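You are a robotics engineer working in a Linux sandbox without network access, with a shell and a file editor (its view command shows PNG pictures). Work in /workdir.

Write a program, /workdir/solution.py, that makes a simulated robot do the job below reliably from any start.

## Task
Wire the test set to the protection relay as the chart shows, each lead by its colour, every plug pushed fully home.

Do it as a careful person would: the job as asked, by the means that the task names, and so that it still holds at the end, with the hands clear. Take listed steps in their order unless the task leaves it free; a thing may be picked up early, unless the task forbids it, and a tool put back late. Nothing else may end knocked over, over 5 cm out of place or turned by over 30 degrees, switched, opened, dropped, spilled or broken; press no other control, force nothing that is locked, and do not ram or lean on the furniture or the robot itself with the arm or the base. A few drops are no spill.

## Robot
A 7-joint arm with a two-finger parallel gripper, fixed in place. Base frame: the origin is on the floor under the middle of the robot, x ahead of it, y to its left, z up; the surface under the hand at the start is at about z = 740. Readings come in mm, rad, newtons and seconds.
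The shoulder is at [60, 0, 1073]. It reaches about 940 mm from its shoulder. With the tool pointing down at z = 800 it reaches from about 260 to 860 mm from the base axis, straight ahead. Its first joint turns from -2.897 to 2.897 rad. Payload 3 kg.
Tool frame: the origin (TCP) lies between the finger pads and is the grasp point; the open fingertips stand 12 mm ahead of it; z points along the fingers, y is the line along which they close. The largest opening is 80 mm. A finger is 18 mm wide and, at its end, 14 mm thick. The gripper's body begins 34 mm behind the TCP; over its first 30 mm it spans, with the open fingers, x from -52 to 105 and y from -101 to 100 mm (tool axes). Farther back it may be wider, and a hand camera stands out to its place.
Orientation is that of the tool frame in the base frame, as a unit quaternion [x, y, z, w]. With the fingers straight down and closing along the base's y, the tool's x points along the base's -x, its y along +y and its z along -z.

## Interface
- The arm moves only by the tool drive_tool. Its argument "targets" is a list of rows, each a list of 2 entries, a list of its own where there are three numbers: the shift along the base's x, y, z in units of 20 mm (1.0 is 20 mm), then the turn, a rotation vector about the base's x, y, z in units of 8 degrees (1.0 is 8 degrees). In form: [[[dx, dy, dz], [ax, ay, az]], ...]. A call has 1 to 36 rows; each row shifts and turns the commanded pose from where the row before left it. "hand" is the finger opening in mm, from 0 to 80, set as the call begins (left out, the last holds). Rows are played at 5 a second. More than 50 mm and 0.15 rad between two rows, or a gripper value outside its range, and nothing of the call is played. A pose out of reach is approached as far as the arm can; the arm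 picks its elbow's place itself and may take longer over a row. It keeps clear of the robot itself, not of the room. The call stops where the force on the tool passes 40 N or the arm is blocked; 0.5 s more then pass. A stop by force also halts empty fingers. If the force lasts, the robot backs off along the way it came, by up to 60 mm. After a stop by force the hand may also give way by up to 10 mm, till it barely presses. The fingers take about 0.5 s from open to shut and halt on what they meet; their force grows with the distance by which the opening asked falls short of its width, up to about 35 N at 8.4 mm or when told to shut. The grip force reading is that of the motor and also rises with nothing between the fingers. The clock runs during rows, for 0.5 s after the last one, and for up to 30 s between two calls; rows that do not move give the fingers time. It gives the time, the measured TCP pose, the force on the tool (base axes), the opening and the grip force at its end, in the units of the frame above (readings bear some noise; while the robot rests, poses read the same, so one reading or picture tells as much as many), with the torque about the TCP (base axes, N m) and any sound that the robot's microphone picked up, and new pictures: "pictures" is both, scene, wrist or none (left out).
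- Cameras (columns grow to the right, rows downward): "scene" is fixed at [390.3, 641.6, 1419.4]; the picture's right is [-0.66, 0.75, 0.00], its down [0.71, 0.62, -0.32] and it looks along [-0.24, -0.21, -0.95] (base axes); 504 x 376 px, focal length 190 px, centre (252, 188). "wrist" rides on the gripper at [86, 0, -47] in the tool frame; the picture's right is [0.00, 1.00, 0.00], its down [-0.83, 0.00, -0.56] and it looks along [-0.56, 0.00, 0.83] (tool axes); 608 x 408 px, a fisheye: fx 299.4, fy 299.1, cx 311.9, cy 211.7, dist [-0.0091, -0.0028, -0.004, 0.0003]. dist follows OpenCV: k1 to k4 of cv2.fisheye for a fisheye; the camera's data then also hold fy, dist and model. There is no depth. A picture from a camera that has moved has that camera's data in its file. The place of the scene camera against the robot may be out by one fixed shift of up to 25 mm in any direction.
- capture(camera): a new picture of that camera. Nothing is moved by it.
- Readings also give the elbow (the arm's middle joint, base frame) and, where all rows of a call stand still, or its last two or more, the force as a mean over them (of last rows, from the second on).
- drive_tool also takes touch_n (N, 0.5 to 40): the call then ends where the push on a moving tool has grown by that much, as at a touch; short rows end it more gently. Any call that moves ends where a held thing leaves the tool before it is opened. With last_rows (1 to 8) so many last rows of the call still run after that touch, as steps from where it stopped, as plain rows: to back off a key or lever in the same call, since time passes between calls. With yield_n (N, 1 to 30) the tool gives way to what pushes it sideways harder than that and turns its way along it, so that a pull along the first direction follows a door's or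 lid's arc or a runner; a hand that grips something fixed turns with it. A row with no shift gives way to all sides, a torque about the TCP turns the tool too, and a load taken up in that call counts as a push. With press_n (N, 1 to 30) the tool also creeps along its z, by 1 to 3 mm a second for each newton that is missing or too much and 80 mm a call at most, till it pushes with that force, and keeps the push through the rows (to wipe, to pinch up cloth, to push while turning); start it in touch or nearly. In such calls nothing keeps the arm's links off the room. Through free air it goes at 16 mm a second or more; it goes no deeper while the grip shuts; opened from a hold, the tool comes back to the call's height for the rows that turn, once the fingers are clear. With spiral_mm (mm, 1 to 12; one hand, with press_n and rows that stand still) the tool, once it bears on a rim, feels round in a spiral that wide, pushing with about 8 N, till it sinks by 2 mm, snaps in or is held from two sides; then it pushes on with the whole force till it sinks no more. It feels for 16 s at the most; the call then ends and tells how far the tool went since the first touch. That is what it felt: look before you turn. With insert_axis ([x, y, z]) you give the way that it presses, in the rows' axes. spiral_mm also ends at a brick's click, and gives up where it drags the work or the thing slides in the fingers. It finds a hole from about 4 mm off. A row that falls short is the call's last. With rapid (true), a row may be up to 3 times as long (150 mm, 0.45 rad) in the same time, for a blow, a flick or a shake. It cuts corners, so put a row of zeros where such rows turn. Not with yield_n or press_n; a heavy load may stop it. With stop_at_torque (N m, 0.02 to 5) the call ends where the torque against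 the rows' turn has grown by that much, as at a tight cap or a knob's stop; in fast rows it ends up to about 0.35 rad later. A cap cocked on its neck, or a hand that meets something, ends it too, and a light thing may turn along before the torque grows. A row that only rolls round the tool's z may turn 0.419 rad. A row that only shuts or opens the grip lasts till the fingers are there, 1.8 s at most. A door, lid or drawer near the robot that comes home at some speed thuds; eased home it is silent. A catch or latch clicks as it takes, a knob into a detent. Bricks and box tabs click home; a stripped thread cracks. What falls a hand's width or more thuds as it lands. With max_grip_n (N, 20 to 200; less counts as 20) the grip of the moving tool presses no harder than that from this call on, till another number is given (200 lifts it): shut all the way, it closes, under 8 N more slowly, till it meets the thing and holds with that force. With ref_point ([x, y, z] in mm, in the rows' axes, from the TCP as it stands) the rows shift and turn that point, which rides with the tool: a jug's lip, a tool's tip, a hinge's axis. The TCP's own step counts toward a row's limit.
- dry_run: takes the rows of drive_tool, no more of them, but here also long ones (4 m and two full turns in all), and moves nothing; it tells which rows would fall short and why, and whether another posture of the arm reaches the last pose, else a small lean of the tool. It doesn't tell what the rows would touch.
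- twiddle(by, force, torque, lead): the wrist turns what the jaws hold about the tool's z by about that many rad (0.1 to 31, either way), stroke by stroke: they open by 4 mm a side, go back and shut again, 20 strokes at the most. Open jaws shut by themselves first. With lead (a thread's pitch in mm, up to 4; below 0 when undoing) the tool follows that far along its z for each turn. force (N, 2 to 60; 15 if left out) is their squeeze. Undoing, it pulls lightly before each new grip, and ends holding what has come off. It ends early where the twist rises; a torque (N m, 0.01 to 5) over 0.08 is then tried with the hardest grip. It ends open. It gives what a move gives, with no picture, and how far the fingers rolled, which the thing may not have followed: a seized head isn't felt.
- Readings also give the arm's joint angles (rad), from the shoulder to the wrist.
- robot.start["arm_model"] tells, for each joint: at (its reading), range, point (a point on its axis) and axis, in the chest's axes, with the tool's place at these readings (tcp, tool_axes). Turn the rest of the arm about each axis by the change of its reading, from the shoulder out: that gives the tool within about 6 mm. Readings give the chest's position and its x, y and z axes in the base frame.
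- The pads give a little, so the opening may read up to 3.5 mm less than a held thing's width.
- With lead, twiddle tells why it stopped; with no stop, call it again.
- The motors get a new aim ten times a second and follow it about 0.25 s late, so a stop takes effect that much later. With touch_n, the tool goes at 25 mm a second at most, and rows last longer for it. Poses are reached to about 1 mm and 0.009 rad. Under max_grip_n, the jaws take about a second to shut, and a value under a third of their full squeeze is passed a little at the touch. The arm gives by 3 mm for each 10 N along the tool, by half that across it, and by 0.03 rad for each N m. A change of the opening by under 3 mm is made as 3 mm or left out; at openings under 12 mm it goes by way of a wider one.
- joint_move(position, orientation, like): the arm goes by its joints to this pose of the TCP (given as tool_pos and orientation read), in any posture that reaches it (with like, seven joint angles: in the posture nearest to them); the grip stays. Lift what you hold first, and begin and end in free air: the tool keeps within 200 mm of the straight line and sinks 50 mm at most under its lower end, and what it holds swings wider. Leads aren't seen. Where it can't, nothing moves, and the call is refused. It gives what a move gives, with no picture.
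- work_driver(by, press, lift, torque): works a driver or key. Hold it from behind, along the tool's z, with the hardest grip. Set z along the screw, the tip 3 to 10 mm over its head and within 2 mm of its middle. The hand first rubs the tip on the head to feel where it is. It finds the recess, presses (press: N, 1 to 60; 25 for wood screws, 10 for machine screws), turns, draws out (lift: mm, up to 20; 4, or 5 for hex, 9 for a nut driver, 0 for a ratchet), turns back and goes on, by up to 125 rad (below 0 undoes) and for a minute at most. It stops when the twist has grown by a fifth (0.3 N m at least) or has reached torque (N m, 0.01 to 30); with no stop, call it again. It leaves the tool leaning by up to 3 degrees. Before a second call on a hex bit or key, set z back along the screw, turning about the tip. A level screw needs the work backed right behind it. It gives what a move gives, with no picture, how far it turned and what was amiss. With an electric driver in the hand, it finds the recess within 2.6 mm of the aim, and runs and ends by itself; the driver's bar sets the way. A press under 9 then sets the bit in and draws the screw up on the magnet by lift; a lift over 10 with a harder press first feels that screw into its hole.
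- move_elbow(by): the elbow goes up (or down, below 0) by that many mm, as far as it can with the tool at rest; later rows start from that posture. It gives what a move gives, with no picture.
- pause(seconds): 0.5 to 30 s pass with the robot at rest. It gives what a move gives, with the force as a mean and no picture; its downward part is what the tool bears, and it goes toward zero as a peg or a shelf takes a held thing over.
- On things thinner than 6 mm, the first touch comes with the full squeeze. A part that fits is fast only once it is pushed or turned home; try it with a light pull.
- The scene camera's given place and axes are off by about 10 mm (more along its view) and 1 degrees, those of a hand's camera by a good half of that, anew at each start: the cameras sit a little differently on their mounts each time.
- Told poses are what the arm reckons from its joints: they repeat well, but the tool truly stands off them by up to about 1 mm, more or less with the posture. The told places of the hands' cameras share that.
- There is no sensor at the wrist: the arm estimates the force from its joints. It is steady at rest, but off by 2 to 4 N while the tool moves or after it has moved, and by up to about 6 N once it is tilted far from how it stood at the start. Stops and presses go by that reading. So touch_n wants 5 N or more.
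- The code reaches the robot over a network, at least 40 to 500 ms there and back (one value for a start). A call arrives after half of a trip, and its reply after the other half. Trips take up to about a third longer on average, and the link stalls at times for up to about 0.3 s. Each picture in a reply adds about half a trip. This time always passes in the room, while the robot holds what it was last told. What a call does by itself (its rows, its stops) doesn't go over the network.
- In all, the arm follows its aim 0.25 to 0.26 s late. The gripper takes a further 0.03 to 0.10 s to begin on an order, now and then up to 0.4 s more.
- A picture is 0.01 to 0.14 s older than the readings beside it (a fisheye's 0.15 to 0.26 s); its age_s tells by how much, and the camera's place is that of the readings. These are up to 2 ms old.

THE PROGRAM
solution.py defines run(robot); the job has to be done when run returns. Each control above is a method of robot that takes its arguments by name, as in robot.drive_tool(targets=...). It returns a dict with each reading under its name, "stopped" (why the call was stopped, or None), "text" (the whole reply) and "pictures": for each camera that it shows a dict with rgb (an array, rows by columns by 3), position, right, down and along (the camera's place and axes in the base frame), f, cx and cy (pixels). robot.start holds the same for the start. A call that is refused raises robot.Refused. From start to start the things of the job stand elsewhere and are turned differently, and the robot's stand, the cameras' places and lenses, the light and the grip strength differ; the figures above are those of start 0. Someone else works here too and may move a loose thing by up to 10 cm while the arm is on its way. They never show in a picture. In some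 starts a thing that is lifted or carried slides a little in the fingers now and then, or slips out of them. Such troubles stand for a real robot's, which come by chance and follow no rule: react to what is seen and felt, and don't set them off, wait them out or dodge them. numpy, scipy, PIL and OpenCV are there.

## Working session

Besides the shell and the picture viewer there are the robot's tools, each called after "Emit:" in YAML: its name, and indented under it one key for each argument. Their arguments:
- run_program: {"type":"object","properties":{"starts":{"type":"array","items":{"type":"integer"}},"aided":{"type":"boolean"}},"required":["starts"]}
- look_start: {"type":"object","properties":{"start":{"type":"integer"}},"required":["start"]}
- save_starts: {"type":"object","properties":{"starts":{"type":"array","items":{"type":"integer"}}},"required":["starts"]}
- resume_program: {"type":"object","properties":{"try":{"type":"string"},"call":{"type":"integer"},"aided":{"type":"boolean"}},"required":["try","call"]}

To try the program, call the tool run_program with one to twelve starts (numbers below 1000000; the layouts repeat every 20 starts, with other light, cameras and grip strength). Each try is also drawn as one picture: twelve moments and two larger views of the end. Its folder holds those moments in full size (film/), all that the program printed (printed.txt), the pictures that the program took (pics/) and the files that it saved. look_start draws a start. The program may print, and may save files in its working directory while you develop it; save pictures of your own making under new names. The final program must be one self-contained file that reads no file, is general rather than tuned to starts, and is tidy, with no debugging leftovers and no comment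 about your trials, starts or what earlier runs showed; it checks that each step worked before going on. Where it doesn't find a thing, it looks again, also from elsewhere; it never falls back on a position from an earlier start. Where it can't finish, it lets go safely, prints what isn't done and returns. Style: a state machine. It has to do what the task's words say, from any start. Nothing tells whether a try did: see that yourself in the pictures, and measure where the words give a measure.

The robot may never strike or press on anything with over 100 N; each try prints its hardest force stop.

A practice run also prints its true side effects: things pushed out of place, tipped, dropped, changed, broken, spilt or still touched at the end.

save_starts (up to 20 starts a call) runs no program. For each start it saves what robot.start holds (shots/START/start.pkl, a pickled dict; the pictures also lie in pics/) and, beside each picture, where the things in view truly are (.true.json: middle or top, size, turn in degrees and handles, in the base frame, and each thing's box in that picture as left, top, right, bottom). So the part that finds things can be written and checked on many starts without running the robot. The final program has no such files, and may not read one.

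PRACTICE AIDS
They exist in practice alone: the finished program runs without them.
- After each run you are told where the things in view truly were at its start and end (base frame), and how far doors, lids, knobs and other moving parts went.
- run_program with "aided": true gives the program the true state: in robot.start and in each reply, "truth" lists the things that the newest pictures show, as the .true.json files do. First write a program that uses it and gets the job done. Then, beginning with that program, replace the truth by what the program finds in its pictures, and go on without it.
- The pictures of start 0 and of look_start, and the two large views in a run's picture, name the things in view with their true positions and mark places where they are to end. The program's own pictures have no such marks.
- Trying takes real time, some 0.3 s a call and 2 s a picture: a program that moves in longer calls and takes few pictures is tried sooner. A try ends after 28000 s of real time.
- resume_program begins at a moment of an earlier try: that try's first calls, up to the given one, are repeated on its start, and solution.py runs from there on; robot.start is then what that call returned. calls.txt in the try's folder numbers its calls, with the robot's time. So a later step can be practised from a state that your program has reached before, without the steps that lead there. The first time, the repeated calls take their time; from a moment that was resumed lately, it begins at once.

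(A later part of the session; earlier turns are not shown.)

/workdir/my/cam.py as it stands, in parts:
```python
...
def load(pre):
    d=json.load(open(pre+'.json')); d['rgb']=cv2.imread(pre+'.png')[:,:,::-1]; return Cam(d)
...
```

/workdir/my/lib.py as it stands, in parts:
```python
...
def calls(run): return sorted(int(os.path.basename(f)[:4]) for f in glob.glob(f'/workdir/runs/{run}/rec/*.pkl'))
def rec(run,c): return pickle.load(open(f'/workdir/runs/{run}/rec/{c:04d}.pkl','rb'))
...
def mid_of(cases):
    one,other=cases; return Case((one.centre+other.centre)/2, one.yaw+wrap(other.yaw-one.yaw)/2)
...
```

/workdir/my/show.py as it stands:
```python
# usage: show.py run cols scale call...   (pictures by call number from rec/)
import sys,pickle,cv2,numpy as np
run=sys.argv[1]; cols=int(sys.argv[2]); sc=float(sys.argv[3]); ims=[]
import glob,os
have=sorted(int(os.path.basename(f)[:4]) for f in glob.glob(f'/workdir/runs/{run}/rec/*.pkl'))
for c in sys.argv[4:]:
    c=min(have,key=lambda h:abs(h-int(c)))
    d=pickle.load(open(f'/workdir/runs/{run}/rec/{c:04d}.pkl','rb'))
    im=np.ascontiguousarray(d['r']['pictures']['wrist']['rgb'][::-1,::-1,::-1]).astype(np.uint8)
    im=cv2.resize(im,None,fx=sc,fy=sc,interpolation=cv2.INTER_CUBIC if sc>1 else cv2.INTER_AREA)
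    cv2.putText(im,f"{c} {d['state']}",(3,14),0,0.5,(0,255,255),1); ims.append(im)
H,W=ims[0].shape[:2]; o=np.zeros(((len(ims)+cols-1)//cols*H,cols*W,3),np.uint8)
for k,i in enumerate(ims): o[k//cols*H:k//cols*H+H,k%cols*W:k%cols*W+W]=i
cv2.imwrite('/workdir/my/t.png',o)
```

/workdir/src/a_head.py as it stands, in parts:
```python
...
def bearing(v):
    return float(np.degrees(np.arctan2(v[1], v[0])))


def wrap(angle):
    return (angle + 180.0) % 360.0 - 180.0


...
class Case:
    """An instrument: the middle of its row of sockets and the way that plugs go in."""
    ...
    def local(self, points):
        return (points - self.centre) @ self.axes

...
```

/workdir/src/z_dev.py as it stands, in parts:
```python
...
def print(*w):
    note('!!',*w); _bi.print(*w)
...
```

View /workdir/my/t6.png

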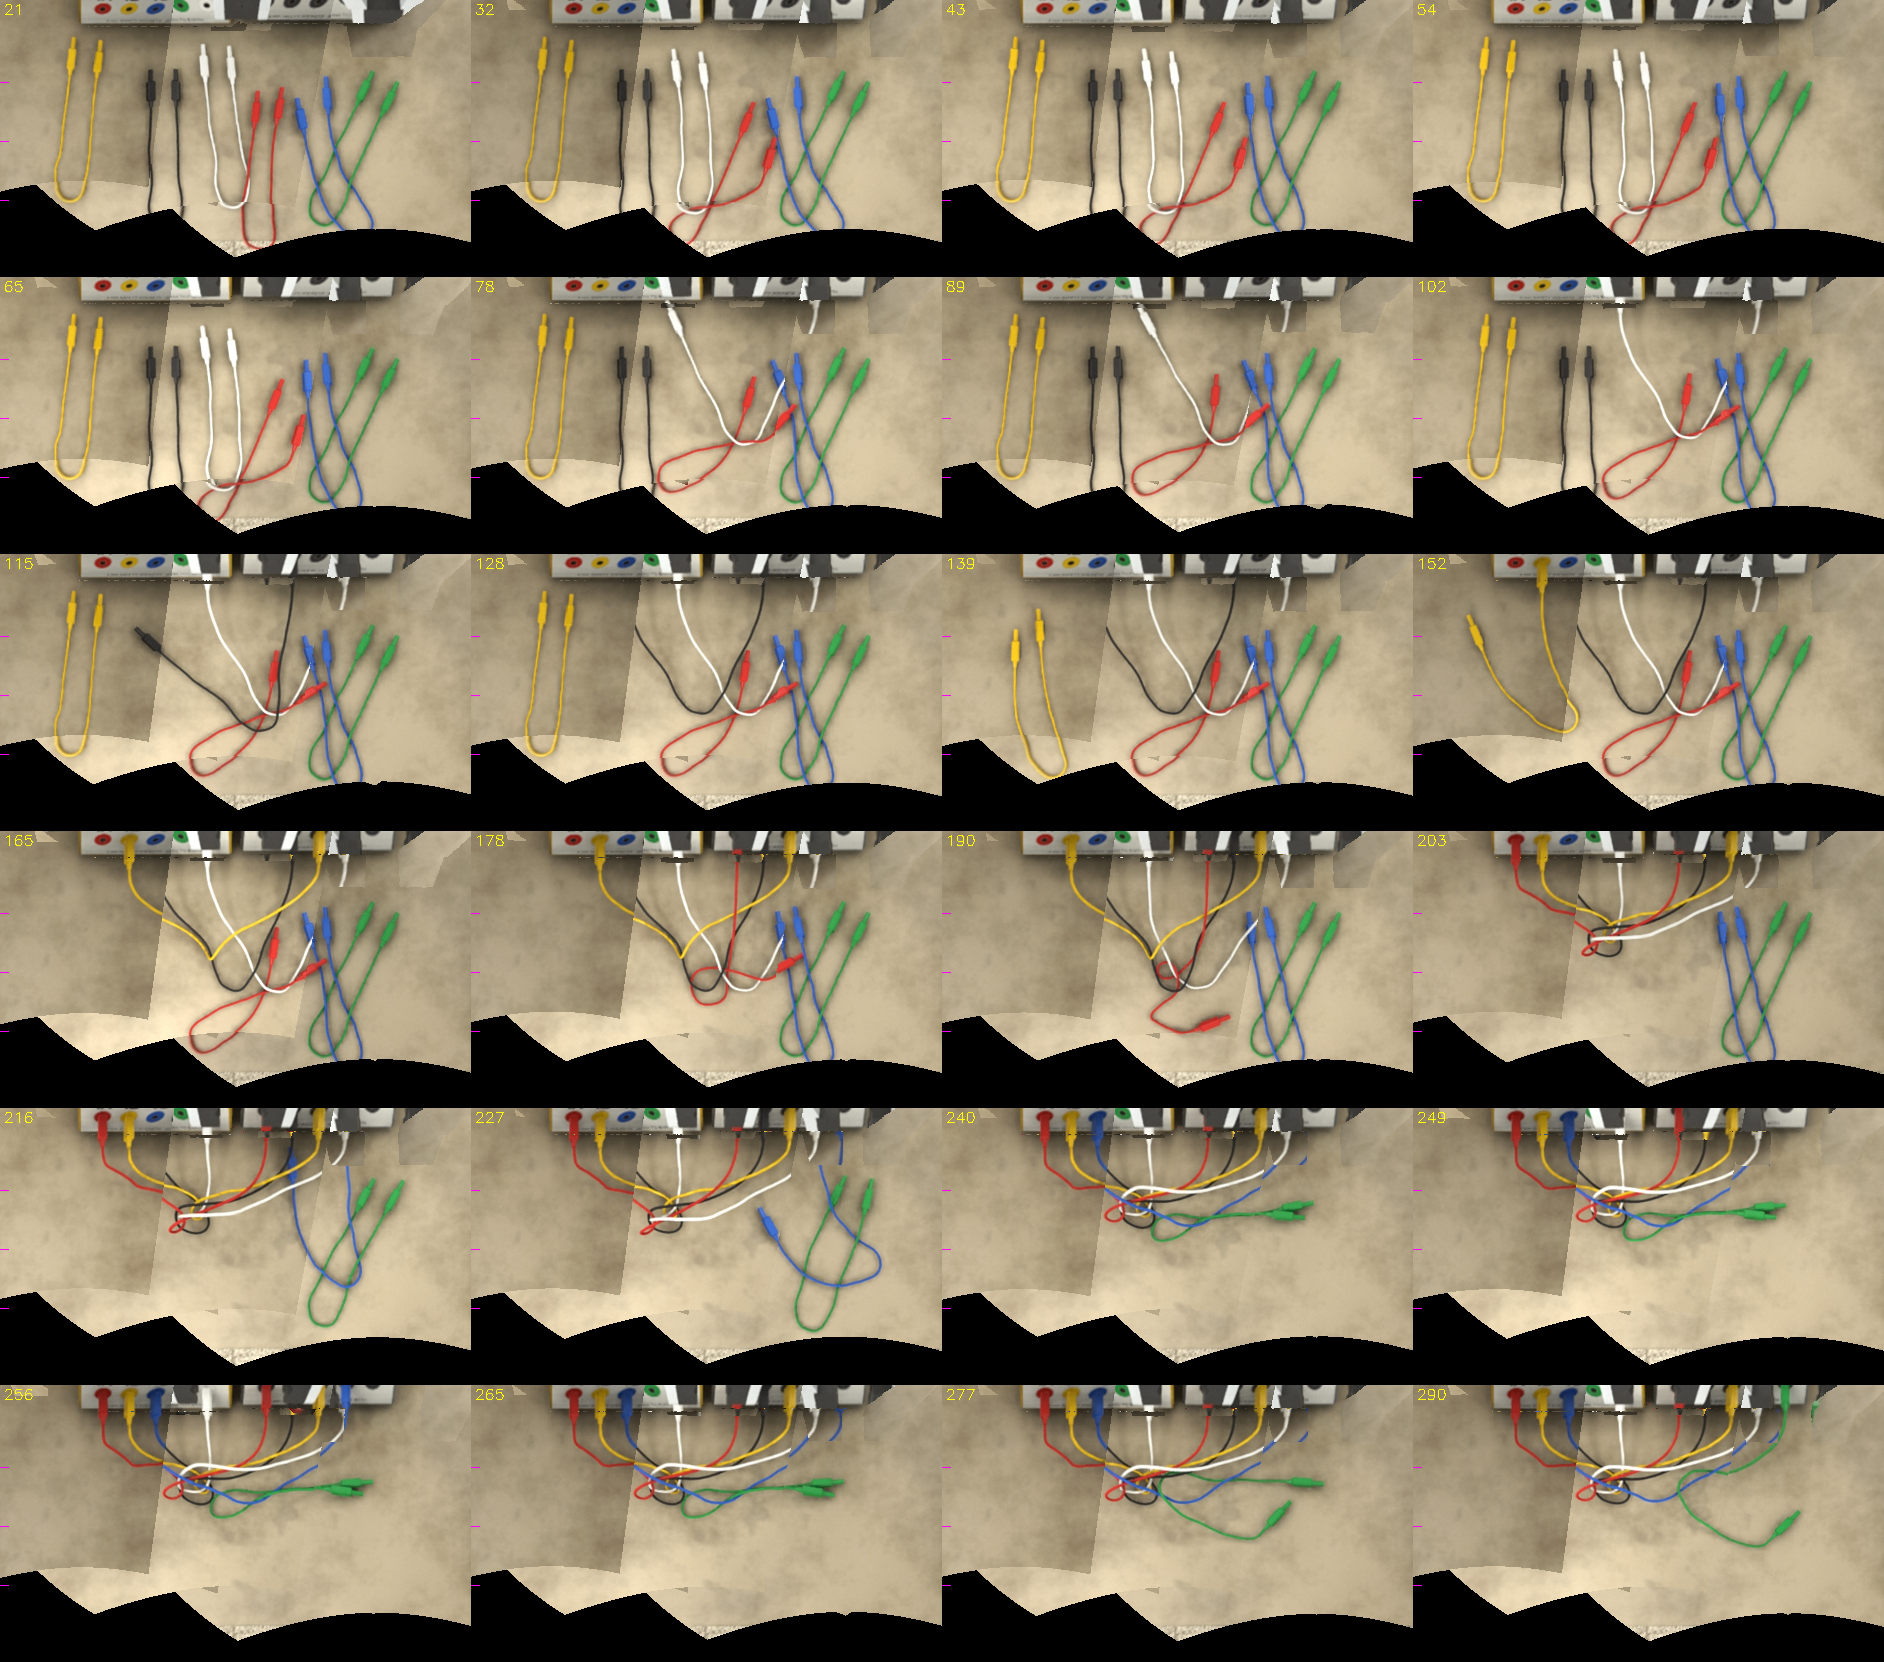

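```bash
cd /workdir/my; cat > t28.py <<'EOF'
from lib import *
run=sys.argv[1]
for c in calls(run):
    if int(sys.argv[2])<=c<=int(sys.argv[3]):
        d=rec(run,c); r=d['r']; m=mid_of([Case(*x) for x in d['cases']]); R=Rotation.from_quat(r['orientation']).as_matrix()
        print(c,d['state'],np.round(r['joint angles'],2),m.local(np.array(r['tool_pos'])).round(),'r',round(np.hypot(*r['tool_pos'][:2])),'b',round(bearing(r['tool_pos'])),'yaw',round(wrap(bearing(R[:,1])-90)), 'elbow',np.round(r['elbow']))
print(rec(run,calls(run)[3])['r']['text'])
EOF
python3 t28.py 014_start15 195 312; python3 - <<'EOF'
import pickle
s=pickle.load(open('/workdir/shots/0/start.pkl','rb'))
print(s['arm_model'])
EOF
```

```text
195 survey [0.21 0.14 0.12 2.21 0.08 1.05 0.28] [-89. 260. 157.] r 548 b 18 yaw 0 elbow [ 180.   35. 1375.]
196 survey [-0.06 -0.   -0.13  2.4  -0.06  1.01 -0.15] [-124.    1.  157.] r 494 b -10 yaw 0 elbow [ 139.  -16. 1389.]
197 survey [-0.32  0.16 -0.36  2.2  -0.12  0.99 -0.6 ] [-169. -241.  157.] r 551 b -37 yaw 0 elbow [ 171.  -67. 1373.]
198 look_closely [0.25 0.47 0.09 1.95 0.05 0.97 0.3 ] [-17. 288.  77.] r 624 b 18 yaw 0 elbow [ 269.   60. 1317.]
208 survey [-0.72  0.16  0.05  2.19 -0.2   1.02 -0.53] [-169. -240.  157.] r 551 b -37 yaw 0 elbow [ 161.  -82. 1372.]
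209 survey [-0.45 -0.01  0.26  2.4  -0.06  1.01 -0.16] [-124.    0.  158.] r 494 b -11 yaw 0 elbow [ 139.  -15. 1389.]
210 survey [-0.22  0.16  0.56  2.22 -0.    1.03  0.34] [-89. 260. 156.] r 548 b 18 yaw 0 elbow [ 186.   17. 1374.]
211 look_closely [-0.44  0.02  0.31  2.64 -0.06  0.75 -0.08] [-182.   40.   77.] r 431 b -7 yaw 0 elbow [ 148.  -14. 1387.]
220 survey [-0.38  0.15 -0.29  2.21 -0.14  0.99 -0.58] [-169. -239.  157.] r 550 b -37 yaw 0 elbow [ 168.  -69. 1373.]
221 survey [-0.13 -0.   -0.06  2.4  -0.06  1.01 -0.15] [-124.    0.  157.] r 494 b -10 yaw 0 elbow [ 139.  -15. 1389.]
222 survey [0.14 0.14 0.19 2.21 0.07 1.04 0.29] [-89. 260. 157.] r 548 b 18 yaw 0 elbow [ 181.   33. 1375.]
223 look_closely [-0.02  0.41  0.05  2.04 -0.02  0.95  0.04] [ -9. 104.  77.] r 601 b 1 yaw 0 elbow [ 2.62e+02 -1.00e+00  1.33e+03]
231 survey [ 0.51  0.14 -0.18  2.21  0.12  1.04  0.25] [-89. 260. 157.] r 548 b 18 yaw 0 elbow [ 176.   47. 1375.]
232 survey [ 0.22 -0.01 -0.41  2.4  -0.06  1.   -0.15] [-124.   -0.  157.] r 494 b -11 yaw 0 elbow [ 138.  -16. 1390.]
233 survey [ 0.05  0.2  -0.73  2.2  -0.03  1.   -0.66] [-168. -240.  157.] r 552 b -37 yaw 0 elbow [ 187.  -49. 1370.]
235 survey [-0.16  0.33 -0.23  1.95 -0.03  1.11 -0.38] [ -34. -130.  157.] r 616 b -21 yaw 0 elbow [ 232.  -47. 1347.]
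236 survey [ 0.1  -0.25  0.    2.68  0.03  0.97  0.08] [-204.  130.  156.] r 408 b 6 yaw 0 elbow [  62.    0. 1400.]
237 look_closely [0.16 0.37 0.05 2.11 0.04 0.92 0.18] [-38. 206.  77.] r 583 b 11 yaw 0 elbow [ 248.   34. 1338.]
246 survey [0.22 0.14 0.11 2.21 0.08 1.04 0.28] [-89. 260. 157.] r 548 b 18 yaw 0 elbow [ 180.   36. 1375.]
247 survey [-0.05 -0.01 -0.14  2.4  -0.06  1.   -0.15] [-125.    1.  157.] r 493 b -10 yaw 0 elbow [ 139.  -16. 1390.]
248 survey [-0.31  0.16 -0.36  2.2  -0.13  1.   -0.6 ] [-168. -240.  157.] r 551 b -37 yaw 0 elbow [ 172.  -67. 1372.]
249 look_closely [-0.1   0.01 -0.18  2.66 -0.1   0.73 -0.19] [-197.  -18.   77.] r 426 b -15 yaw 0 elbow [ 143.  -23. 1388.]
257 survey [ 0.94  0.25 -0.46  2.36  2.88 -0.57 -1.33] [-220.  186.   98.] r 402 b 14 yaw -63 elbow [ 179.  100. 1360.]
258 survey [ 0.7   0.22 -0.31  2.36  2.88 -0.57 -1.54] [-211.  167.  102.] r 406 b 11 yaw -56 elbow [ 187.   75. 1364.]
259 survey [ 0.16  0.17  0.02  2.38  2.88 -0.57 -1.92] [-206.  103.  109.] r 404 b 2 yaw -47 elbow [ 192.   22. 1371.]
260 relocate [ 0.15  0.17  0.02  2.37  2.88 -0.57 -1.93] [-203.  102.  109.] r 407 b 2 yaw -47 elbow [ 193.   22. 1370.]
261 relocate [ 0.13  0.18  0.03  2.36  2.88 -0.57 -1.96] [-200.   98.  109.] r 410 b 1 yaw -46 elbow [ 195.   20. 1370.]
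262 survey [ 0.08  0.18  0.09  2.36  2.87 -0.57 -1.97] [-199.  101.  108.] r 411 b 1 yaw -45 elbow [ 197.   18. 1369.]
263 survey [ 0.04  0.18  0.12  2.35  2.87 -0.57 -2.  ] [-198.   99.  108.] r 412 b 1 yaw -44 elbow [ 197.   15. 1369.]
264 survey [-0.11  0.18  0.2   2.36  2.88 -0.56 -2.11] [-197.   80.  109.] r 413 b -1 yaw -42 elbow [ 197.    2. 1370.]
265 look_closely [-0.18  0.19  0.28  2.36  2.88 -0.56 -2.15] [-199.   84.  105.] r 411 b -1 yaw -39 elbow [ 200.   -3. 1368.]
275 survey [ 0.2   0.61  0.16  1.75  2.84 -0.57 -2.59] [-27. 234.  69.] r 600 b 14 yaw 1 elbow [ 300.   63. 1286.]
276 survey [ 0.17  0.6   0.18  1.78  2.84 -0.57 -2.61] [-31. 226.  70.] r 593 b 13 yaw 1 elbow [ 299.   56. 1289.]
277 survey [ 0.06  0.55  0.22  1.85  2.85 -0.57 -2.68] [-43. 189.  75.] r 575 b 10 yaw 1 elbow [ 292.   32. 1301.]
278 survey [ 0.02  0.54  0.24  1.86  2.86 -0.56 -2.71] [-45. 180.  77.] r 571 b 9 yaw 1 elbow [ 291.   24. 1303.]
279 survey [ 0.01  0.52  0.25  1.89  2.86 -0.57 -2.71] [-56. 178.  80.] r 561 b 9 yaw 1 elbow [ 286.   23. 1308.]
280 survey [ 0.02  0.52  0.25  1.89  2.86 -0.57 -2.7 ] [-56. 180.  79.] r 561 b 9 yaw 1 elbow [ 286.   24. 1307.]
281 survey [ 0.02  0.52  0.25  1.89  2.86 -0.57 -2.7 ] [-55. 180.  79.] r 561 b 9 yaw 1 elbow [ 286.   24. 1307.]
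282 survey [-0.04  0.49  0.28  1.94  2.87 -0.56 -2.74] [-67. 164.  82.] r 547 b 8 yaw 1 elbow [ 279.   13. 1315.]
283 survey [-0.08  0.48  0.29  1.94  2.87 -0.56 -2.77] [-67. 152.  83.] r 546 b 7 yaw 1 elbow [ 278.    6. 1316.]
284 survey [-0.08  0.48  0.29  1.95  2.87 -0.56 -2.76] [-68. 155.  84.] r 545 b 7 yaw 1 elbow [ 277.    7. 1317.]
285 survey [-0.1   0.48  0.3   1.95  2.88 -0.57 -2.78] [-71. 151.  84.] r 542 b 6 yaw 1 elbow [ 277.    3. 1317.]
286 survey [-0.14  0.47  0.32  1.97  2.88 -0.57 -2.81] [-75. 139.  85.] r 537 b 5 yaw 1 elbow [ 274.   -4. 1320.]
287 survey [-0.15  0.46  0.32  1.98  2.88 -0.57 -2.82] [-75. 135.  85.] r 536 b 5 yaw 1 elbow [ 273.   -7. 1320.]
288 survey [-0.15  0.45  0.32  2.    2.88 -0.57 -2.81] [-82. 135.  87.] r 530 b 5 yaw 1 elbow [ 270.   -6. 1323.]
289 survey [-0.14  0.45  0.32  1.99  2.87 -0.57 -2.8 ] [-82. 140.  87.] r 530 b 5 yaw 1 elbow [ 270.   -3. 1323.]
290 survey [-0.14  0.45  0.32  1.99  2.87 -0.57 -2.8 ] [-82. 140.  87.] r 530 b 5 yaw 1 elbow [ 270.   -3. 1323.]
291 survey [-0.22  0.42  0.37  2.04  2.88 -0.56 -2.83] [-95. 124.  90.] r 516 b 4 yaw 1 elbow [ 261.  -15. 1330.]
292 survey [-0.25  0.42  0.38  2.04  2.88 -0.57 -2.86] [-95. 114.  90.] r 515 b 3 yaw 1 elbow [ 261.  -21. 1329.]
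293 survey [-0.25  0.42  0.38  2.05  2.88 -0.56 -2.85] [-95. 116.  90.] r 515 b 3 yaw 1 elbow [ 261.  -19. 1330.]
294 survey [-0.25  0.42  0.38  2.05  2.88 -0.56 -2.85] [-97. 115.  90.] r 514 b 3 yaw 1 elbow [ 260.  -20. 1331.]
295 survey [-0.29  0.41  0.39  2.06  2.88 -0.57 -2.88] [-100.  102.   90.] r 510 b 1 yaw 1 elbow [ 258.  -27. 1332.]
296 look_closely [-0.3   0.41  0.39  2.06  2.88 -0.56 -2.89] [-102.   98.   89.] r 508 b 1 yaw 1 elbow [ 257.  -29. 1332.]
310 survey [-0.62  0.16 -0.05  2.19 -0.18  1.01 -0.56] [-170. -241.  157.] r 552 b -37 yaw 0 elbow [ 164.  -79. 1372.]
311 survey [-0.36 -0.    0.16  2.39 -0.06  1.01 -0.16] [-123.    0.  157.] r 496 b -10 yaw 0 elbow [ 141.  -16. 1389.]
312 survey [-0.15  0.15  0.49  2.22  0.02  1.04  0.32] [-89. 261. 157.] r 547 b 18 yaw 0 elbow [ 184.   20. 1374.]
t: 10.6
tool_pos: [570.1, -227.8, 892.1]
orientation: [-0.007, 0.966, 0.004, 0.26]
contact_force: [-1.3, 1.0, 0.3]
mean force: [-0.41, 0.04, 0.69]
ft_torque: [-0.01, -0.23, -0.09]
finger_gap: 80.0
grasp_force: 0.0
joint angles: [0.358, 0.344, -0.721, 2.318, 1.485, 0.372, -1.667]
elbow: [233.0, 6.9, 1350.0]
joints allow a turn about the tool's z of: [3.665, -1.92]
chest position: [-0.0, -0.0, 1072.9]
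chest axes: [[1.0, -0.0001, 0.0], [0.0001, 1.0, 0.0], [0.0, 0.0, 1.0]]
{'at': [1.20498, -0.39933, 0.31643, 2.51135, 0.14277, 1.017, 1.42244], 'range': [[-2.86234, 2.86234], [-1.72788, 1.72788], [-2.86234, 2.86234], [0.10472, 3.03687], [-2.86234, 2.86234], [-0.57596, 3.12414], [-3.64774, 2.07694]], 'point': [[60.0, 0.0, 0.0], [60.0, 0.0, 0.0], [16.0, -114.7, 291.1], [17.9, -38.1, 321.6], [60.9, 329.0, 188.8], [60.9, 329.0, 188.8], [73.9, 416.0, 81.8]], 'axis': [[0.0, 0.0, 1.0], [-0.9338, 0.3578, 0.0], [-0.1391, -0.3631, 0.9213], [-0.99, 0.0722, -0.121], [0.1257, 0.8408, -0.5266], [-0.989, 0.1478, -0.0001], [-0.0001, -0.0008, -1.0]], 'slides': [False, False, False, False, False, False, False], 'tcp': [73.9, 415.9, -18.2], 'tool_axes': [[-1.0, -0.0001, 0.0001], [-0.0001, 1.0, -0.0008], [-0.0001, -0.0008, -1.0]]}
```

```bash
cd /workdir; sed -n '/^\[172 /,/^\[199 /p' runs/014_start9/notes.txt | cut -c1-170; rm -f my/t.png; python3 my/show.py 014_start9 2 1.4 173 188 189 190
```

```text
[172 638s] choose
[172 638s] red(-179,-13,-3,0.82) blue(-138,-148,31,0.93) blue(-117,-187,25,0.91) green(-115,-261,-2,0.92) green(-113,-303,-4,0.91) ['red', 'blue', 'green']
[172 638s] look_closely
[173 644s] red (0, 1) [-178.1  -13.6  -33.1] yaw -3 pitch -17 match 0.80 along -256.5 skew 74 tilt 16.0 gap 13 cost 14.7 pull 0
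[173 644s] grasp
[175 652s] short 1.1 gap 13.5 [-0.3, 0.1, -1.2]
[176 653s] shut 2.9
[176 653s] put_down
[176 653s] to [-180.  228.  -43.] 52
[177 660s] left [-0. -0. 14.] 2.9 [-0.1, -0.8, -1.8]
[178 662s] let_go
[180 674s] hooked [-1.6  1.1 -6.4] [-68. 225. 169.]
[182 678s] hooked [-2.9  1.8 -6.9] [-65. 231. 163.]
[184 682s] hooked [-3.   0.1 -5.9] [-66. 237. 163.]
[186 686s] hooked [-1.7  1.2 -6.1] [-68. 238. 161.]
[187 688s] survey
[193 702s] TXT out of reach, approached as far as the arm can: row 9 (row 9: the arm is stretched; short by 19.0 mm and 0.0 rad)
[196 714s] choose
[196 714s] blue(-118,-187,25,0.93) blue(-138,-149,30,0.92) green(-113,-303,-4,0.94) green(-116,-261,-2,0.92) red(-336,-142,-131,0.00) ['red', 'blue', 'green']
[196 714s] !! red lead: no place was found at which it can be taken
[196 714s] survey
[199 725s] choose
```

View /workdir/my/t.png

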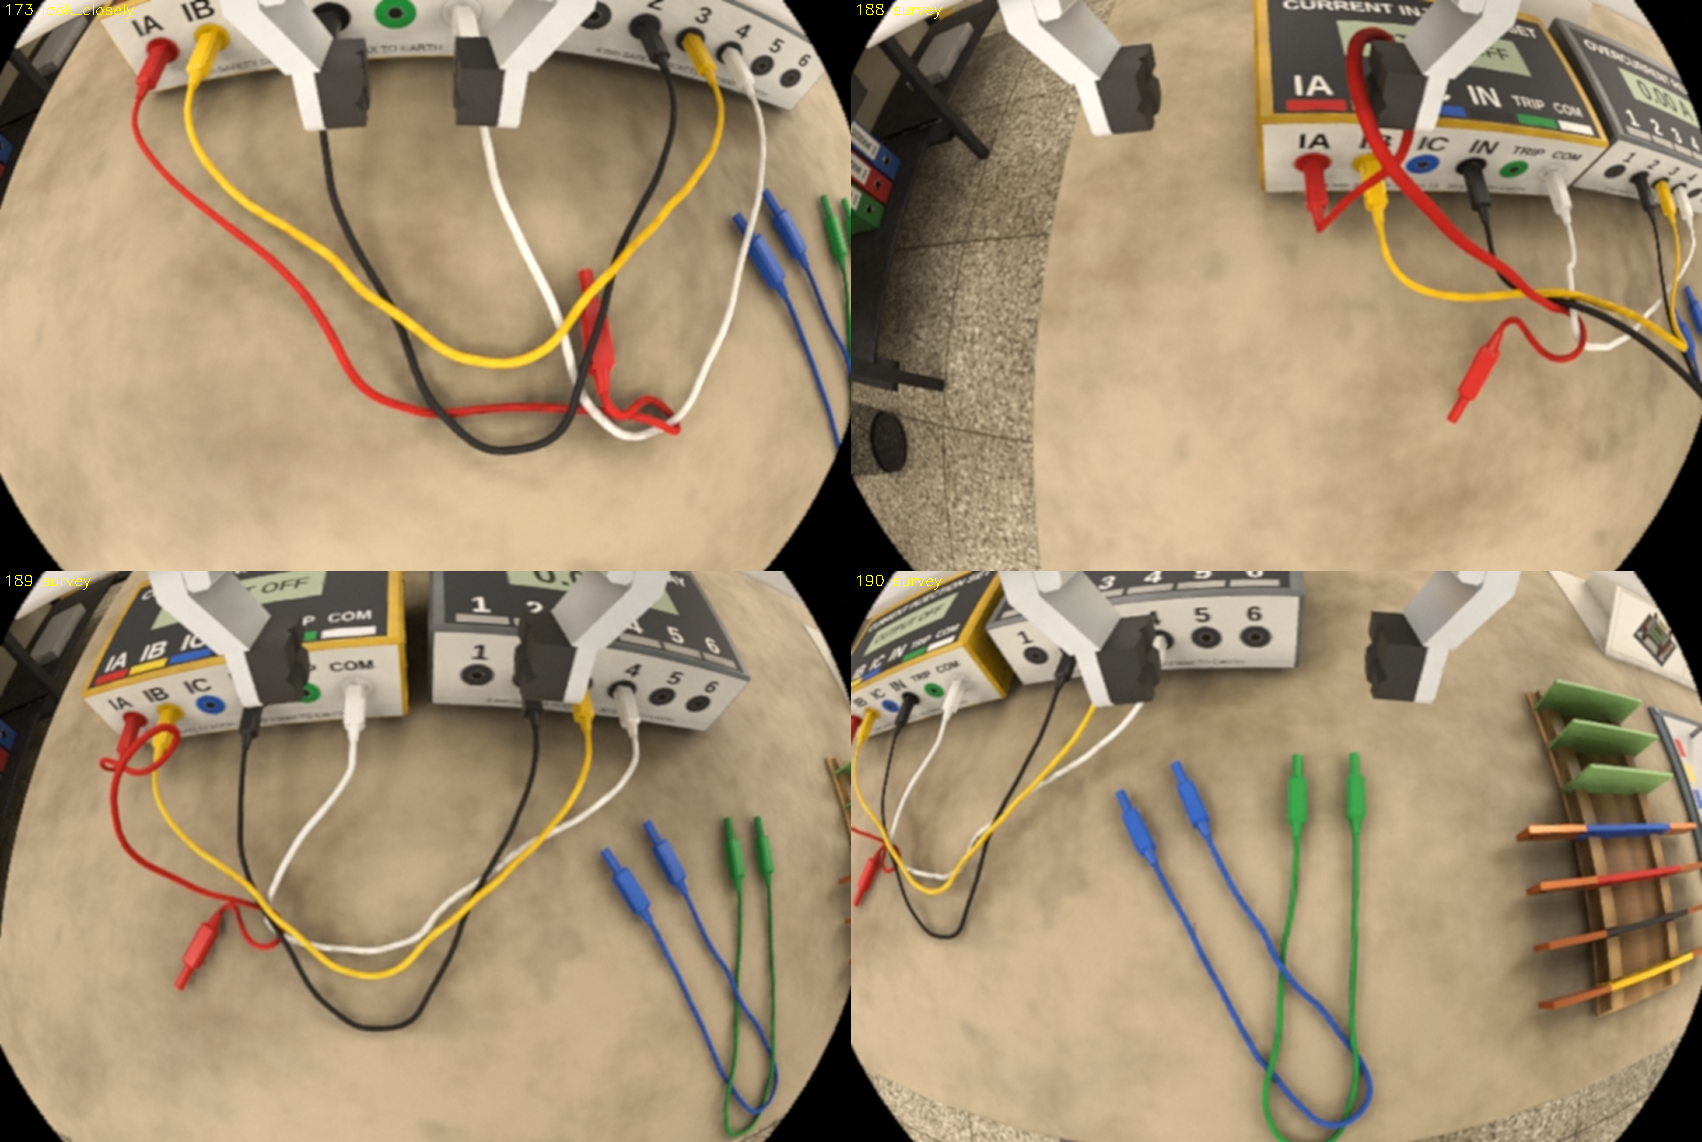

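```bash
cd /workdir; ls; ls my src; wc -l src/*; cp -r src my/src_v4; cat src/a_head.py src/b_view.py
```

```text
__pycache__
my
pics
runs
shots
solution.py
src
start0
my:
__pycache__
base.py
brief.py
build.sh
cache_012_start0.pkl
cache_012_start1.pkl
cache_012_start2.pkl
cache_012_start4.pkl
cache_013_start10.pkl
cache_013_start11.pkl
cache_013_start12.pkl
cache_013_start13.pkl
cache_013_start14.pkl
cache_013_start15.pkl
cache_013_start3.pkl
cache_013_start5.pkl
cache_013_start6.pkl
cache_013_start7.pkl
cache_013_start8.pkl
cache_013_start9.pkl
cal1.pkl
cam.py
lib.py
m_scene_0.png
m_scene_12.png
m_scene_18.png
m_scene_6.png
m_wrist_0.png
m_wrist_12.png
m_wrist_18.png
m_wrist_6.png
mont.py
o1.txt
o2.txt
ortho.py
oseq.py
show.py
sol_009.py
src_v2
src_v3
sub.py
t.png
t1.py
t10.py
t11.py
t12.py
t13.py
t14.py
t15.py
t16.py
t17.py
t2.py
t20.py
t21.py
t22.py
t23.py
t24.py
t25.py
t26.py
t27.py
t28.py
t3.py
t4.py
t5.py
t6.png
t6.py
t7.py
t8.py
t9.py
tile.py

src:
a_head.py
b_view.py
c_cases.py
d_plugs.py
e_chart.py
f_grasp.py
f_plan.py
g_arm.py
h_job.py
z_collect.py
z_dev.py
  101 src/a_head.py
   69 src/b_view.py
  147 src/c_cases.py
  344 src/d_plugs.py
   67 src/e_chart.py
  245 src/f_grasp.py
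   64 src/f_plan.py
   80 src/g_arm.py
  524 src/h_job.py
   30 src/z_collect.py
   32 src/z_dev.py
 1703 total
"""Wire a current injection test set to a protection relay as its hook-up chart shows.

Lengths are in mm and angles in degrees, in the robot's base frame, unless said otherwise.
Only the hand camera is used; its true place on the hand is measured at the start.
"""
from dataclasses import dataclass, replace
from functools import cached_property
from itertools import combinations, permutations, product

import cv2
import numpy as np
from scipy.optimize import least_squares
from scipy.spatial.distance import cdist
from scipy.spatial.transform import Rotation

# The leads, in the order of the test set's sockets and of the chart's rows.
COLOURS = ("red", "yellow", "blue", "black", "green", "white")

# The two instruments have the same case, with a row of six sockets in its upright front.
BENCH_Z = 740.0
SOCKET_HEIGHT = 45.0
SOCKET_PITCH = 38.0
RING_RADIUS = 11.8
HOLE_RADIUS = 4.4
CASE_HALF_WIDTH = 128.0
CASE_DEPTH = 150.0
CASE_HEIGHT = 90.0

# The free part of the bench, from the middle between the two rows of sockets.
WORK_DEPTH = 355.0
WORK_HALF_WIDTH = 430.0
RACK_CORNER = (-135.0, -415.0)      # (ahead, left) of the spare leads' rack, which the hand stays out of

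UP = np.array([0.0, 0.0, 1.0])


# ---------------------------------------------------------------- geometry

def heading(yaw):
    """The level unit vector at this angle from the base's x."""
    a = np.radians(yaw)
    return np.stack([np.cos(a), np.sin(a), np.zeros_like(a)], -1)


def bearing(v):
    return float(np.degrees(np.arctan2(v[1], v[0])))


def wrap(angle):
    return (angle + 180.0) % 360.0 - 180.0


def frame(yaw, pitch=0.0):
    """Axes (ahead, left, up) as columns; a positive pitch raises the first."""
    return Rotation.from_euler("ZY", [yaw, -pitch], degrees=True).as_matrix()


def hand_axes(yaw, tilt):
    """Tool axes: fingers down and leaning by tilt toward yaw, the camera behind them."""
    return frame(yaw, tilt) * [-1.0, 1.0, -1.0]


def grid(*axes):
    return np.stack(np.meshgrid(*axes, indexing="ij"), -1).reshape(-1, len(axes)).astype(float)


@dataclass
class Case:
    """An instrument: the middle of its row of sockets and the way that plugs go in."""
    centre: np.ndarray
    yaw: float

    @cached_property
    def axes(self):
        return frame(self.yaw)

    def at(self, ahead, left, up):
        return self.centre + np.stack(np.broadcast_arrays(ahead, left, up), -1) @ self.axes.T

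    def socket(self, index):
        return self.at(0.0, (2.5 - index) * SOCKET_PITCH, 0.0)

    def local(self, points):
        return (points - self.centre) @ self.axes

    def corners(self, margin=0.0):
        half = CASE_HALF_WIDTH + margin
        return self.at(*grid([-margin, CASE_DEPTH + margin], [-half, half],
                             [4.0 - SOCKET_HEIGHT - margin, CASE_HEIGHT - SOCKET_HEIGHT + margin]).T)

    def distance(self, points):
        """How far the points are from the case."""
        p = self.local(points)
        out = np.stack([np.abs(p[..., 0] - CASE_DEPTH / 2) - CASE_DEPTH / 2, np.abs(p[..., 1]) - CASE_HALF_WIDTH,
                        p[..., 2] - (CASE_HEIGHT - SOCKET_HEIGHT)], -1)
        return np.linalg.norm(np.maximum(out, 0.0), axis=-1) + np.minimum(out.max(-1), 0.0)


def between(one, other):
    """The frame in the middle between two cases' rows of sockets."""
    return Case((one.centre + other.centre) / 2, one.yaw + wrap(other.yaw - one.yaw) / 2)

# ---------------------------------------------------------------- the hand camera

class View:
    """One picture of the fisheye hand camera. mount is the camera's shift and turn from its told place."""

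    def __init__(self, picture, mount):
        self.rgb = np.asarray(picture["rgb"], np.float32)
        self.focal = np.array([picture["f"], picture["fy"]])
        self.middle = np.array([picture["cx"], picture["cy"]])
        self.distortion = picture["dist"]
        self.told_position = np.asarray(picture["position"], float)
        self.told_axes = Rotation.from_matrix(np.array([picture[k] for k in ("right", "down", "along")]).T).as_matrix()
        self.remount(mount)

    def remount(self, mount):
        self.position = self.told_position + self.told_axes @ mount[:3]
        self.axes = self.told_axes @ Rotation.from_rotvec(mount[3:], degrees=True).as_matrix()

    def stretch(self, angle):
        k, a = self.distortion, angle * angle
        return 1 + a * (k[0] + a * (k[1] + a * (k[2] + a * k[3])))

    def project(self, points):
        q = (points - self.position) @ self.axes
        radius = np.hypot(q[..., 0], q[..., 1]) + 1e-9
        angle = np.arctan2(radius, q[..., 2])
        return q[..., :2] * (angle * self.stretch(np.minimum(angle, 1.4)) / radius)[..., None] * self.focal + self.middle

    def rays(self, pixels):
        m = (np.asarray(pixels, float) - self.middle) / self.focal
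        bent = np.linalg.norm(m, axis=-1, keepdims=True) + 1e-9
        angle = bent
        for _ in range(4):
            angle = bent / self.stretch(angle)
        return np.concatenate([m * np.sin(angle) / bent, np.cos(angle)], -1) @ self.axes.T

    def on_level(self, pixels, z):
        """Where the pixels' rays come down to the height z."""
        rays = self.rays(pixels)
        return self.position + rays * (z - self.position[2]) / np.minimum(rays[..., 2:], -1e-3)

    def within(self, pixels):
        """Which pixels lie in the lit part of the picture."""
        size = np.array(self.rgb.shape[1::-1])
        return (np.all((pixels > 1) & (pixels < size - 2), -1)
                & (np.linalg.norm(pixels - self.middle, axis=-1) < 1.0 * self.focal[0]))

    def sample(self, image, points):
        """The values of a picture-sized array at points in space (a 2-d array of them)."""
        uv = self.project(points).astype(np.float32)
        return cv2.remap(image, uv[..., 0], uv[..., 1], cv2.INTER_LINEAR)

    @cached_property
    def hues(self):
        """Masks of the four saturated lead colours, which hold under any of the room's lights."""
        hue, saturation, value = np.moveaxis(cv2.cvtColor(self.rgb, cv2.COLOR_RGB2HSV), -1, 0)
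        lit = value > 30
        return {"red": lit & (saturation > 0.55) & ((hue < 17) | (hue > 335)),
                "yellow": lit & (saturation > 0.62) & (hue > 33) & (hue < 68),
                "green": lit & (saturation > 0.38) & (hue > 95) & (hue < 170),
                "blue": lit & (saturation > 0.40) & (hue > 195) & (hue < 250)}


def blob_centres(mask, smallest, largest):
    _, _, stats, centres = cv2.connectedComponentsWithStats(mask.astype(np.uint8))
    area = stats[1:, cv2.CC_STAT_AREA]
    return centres[1:][(area >= smallest) & (area <= largest)]
```

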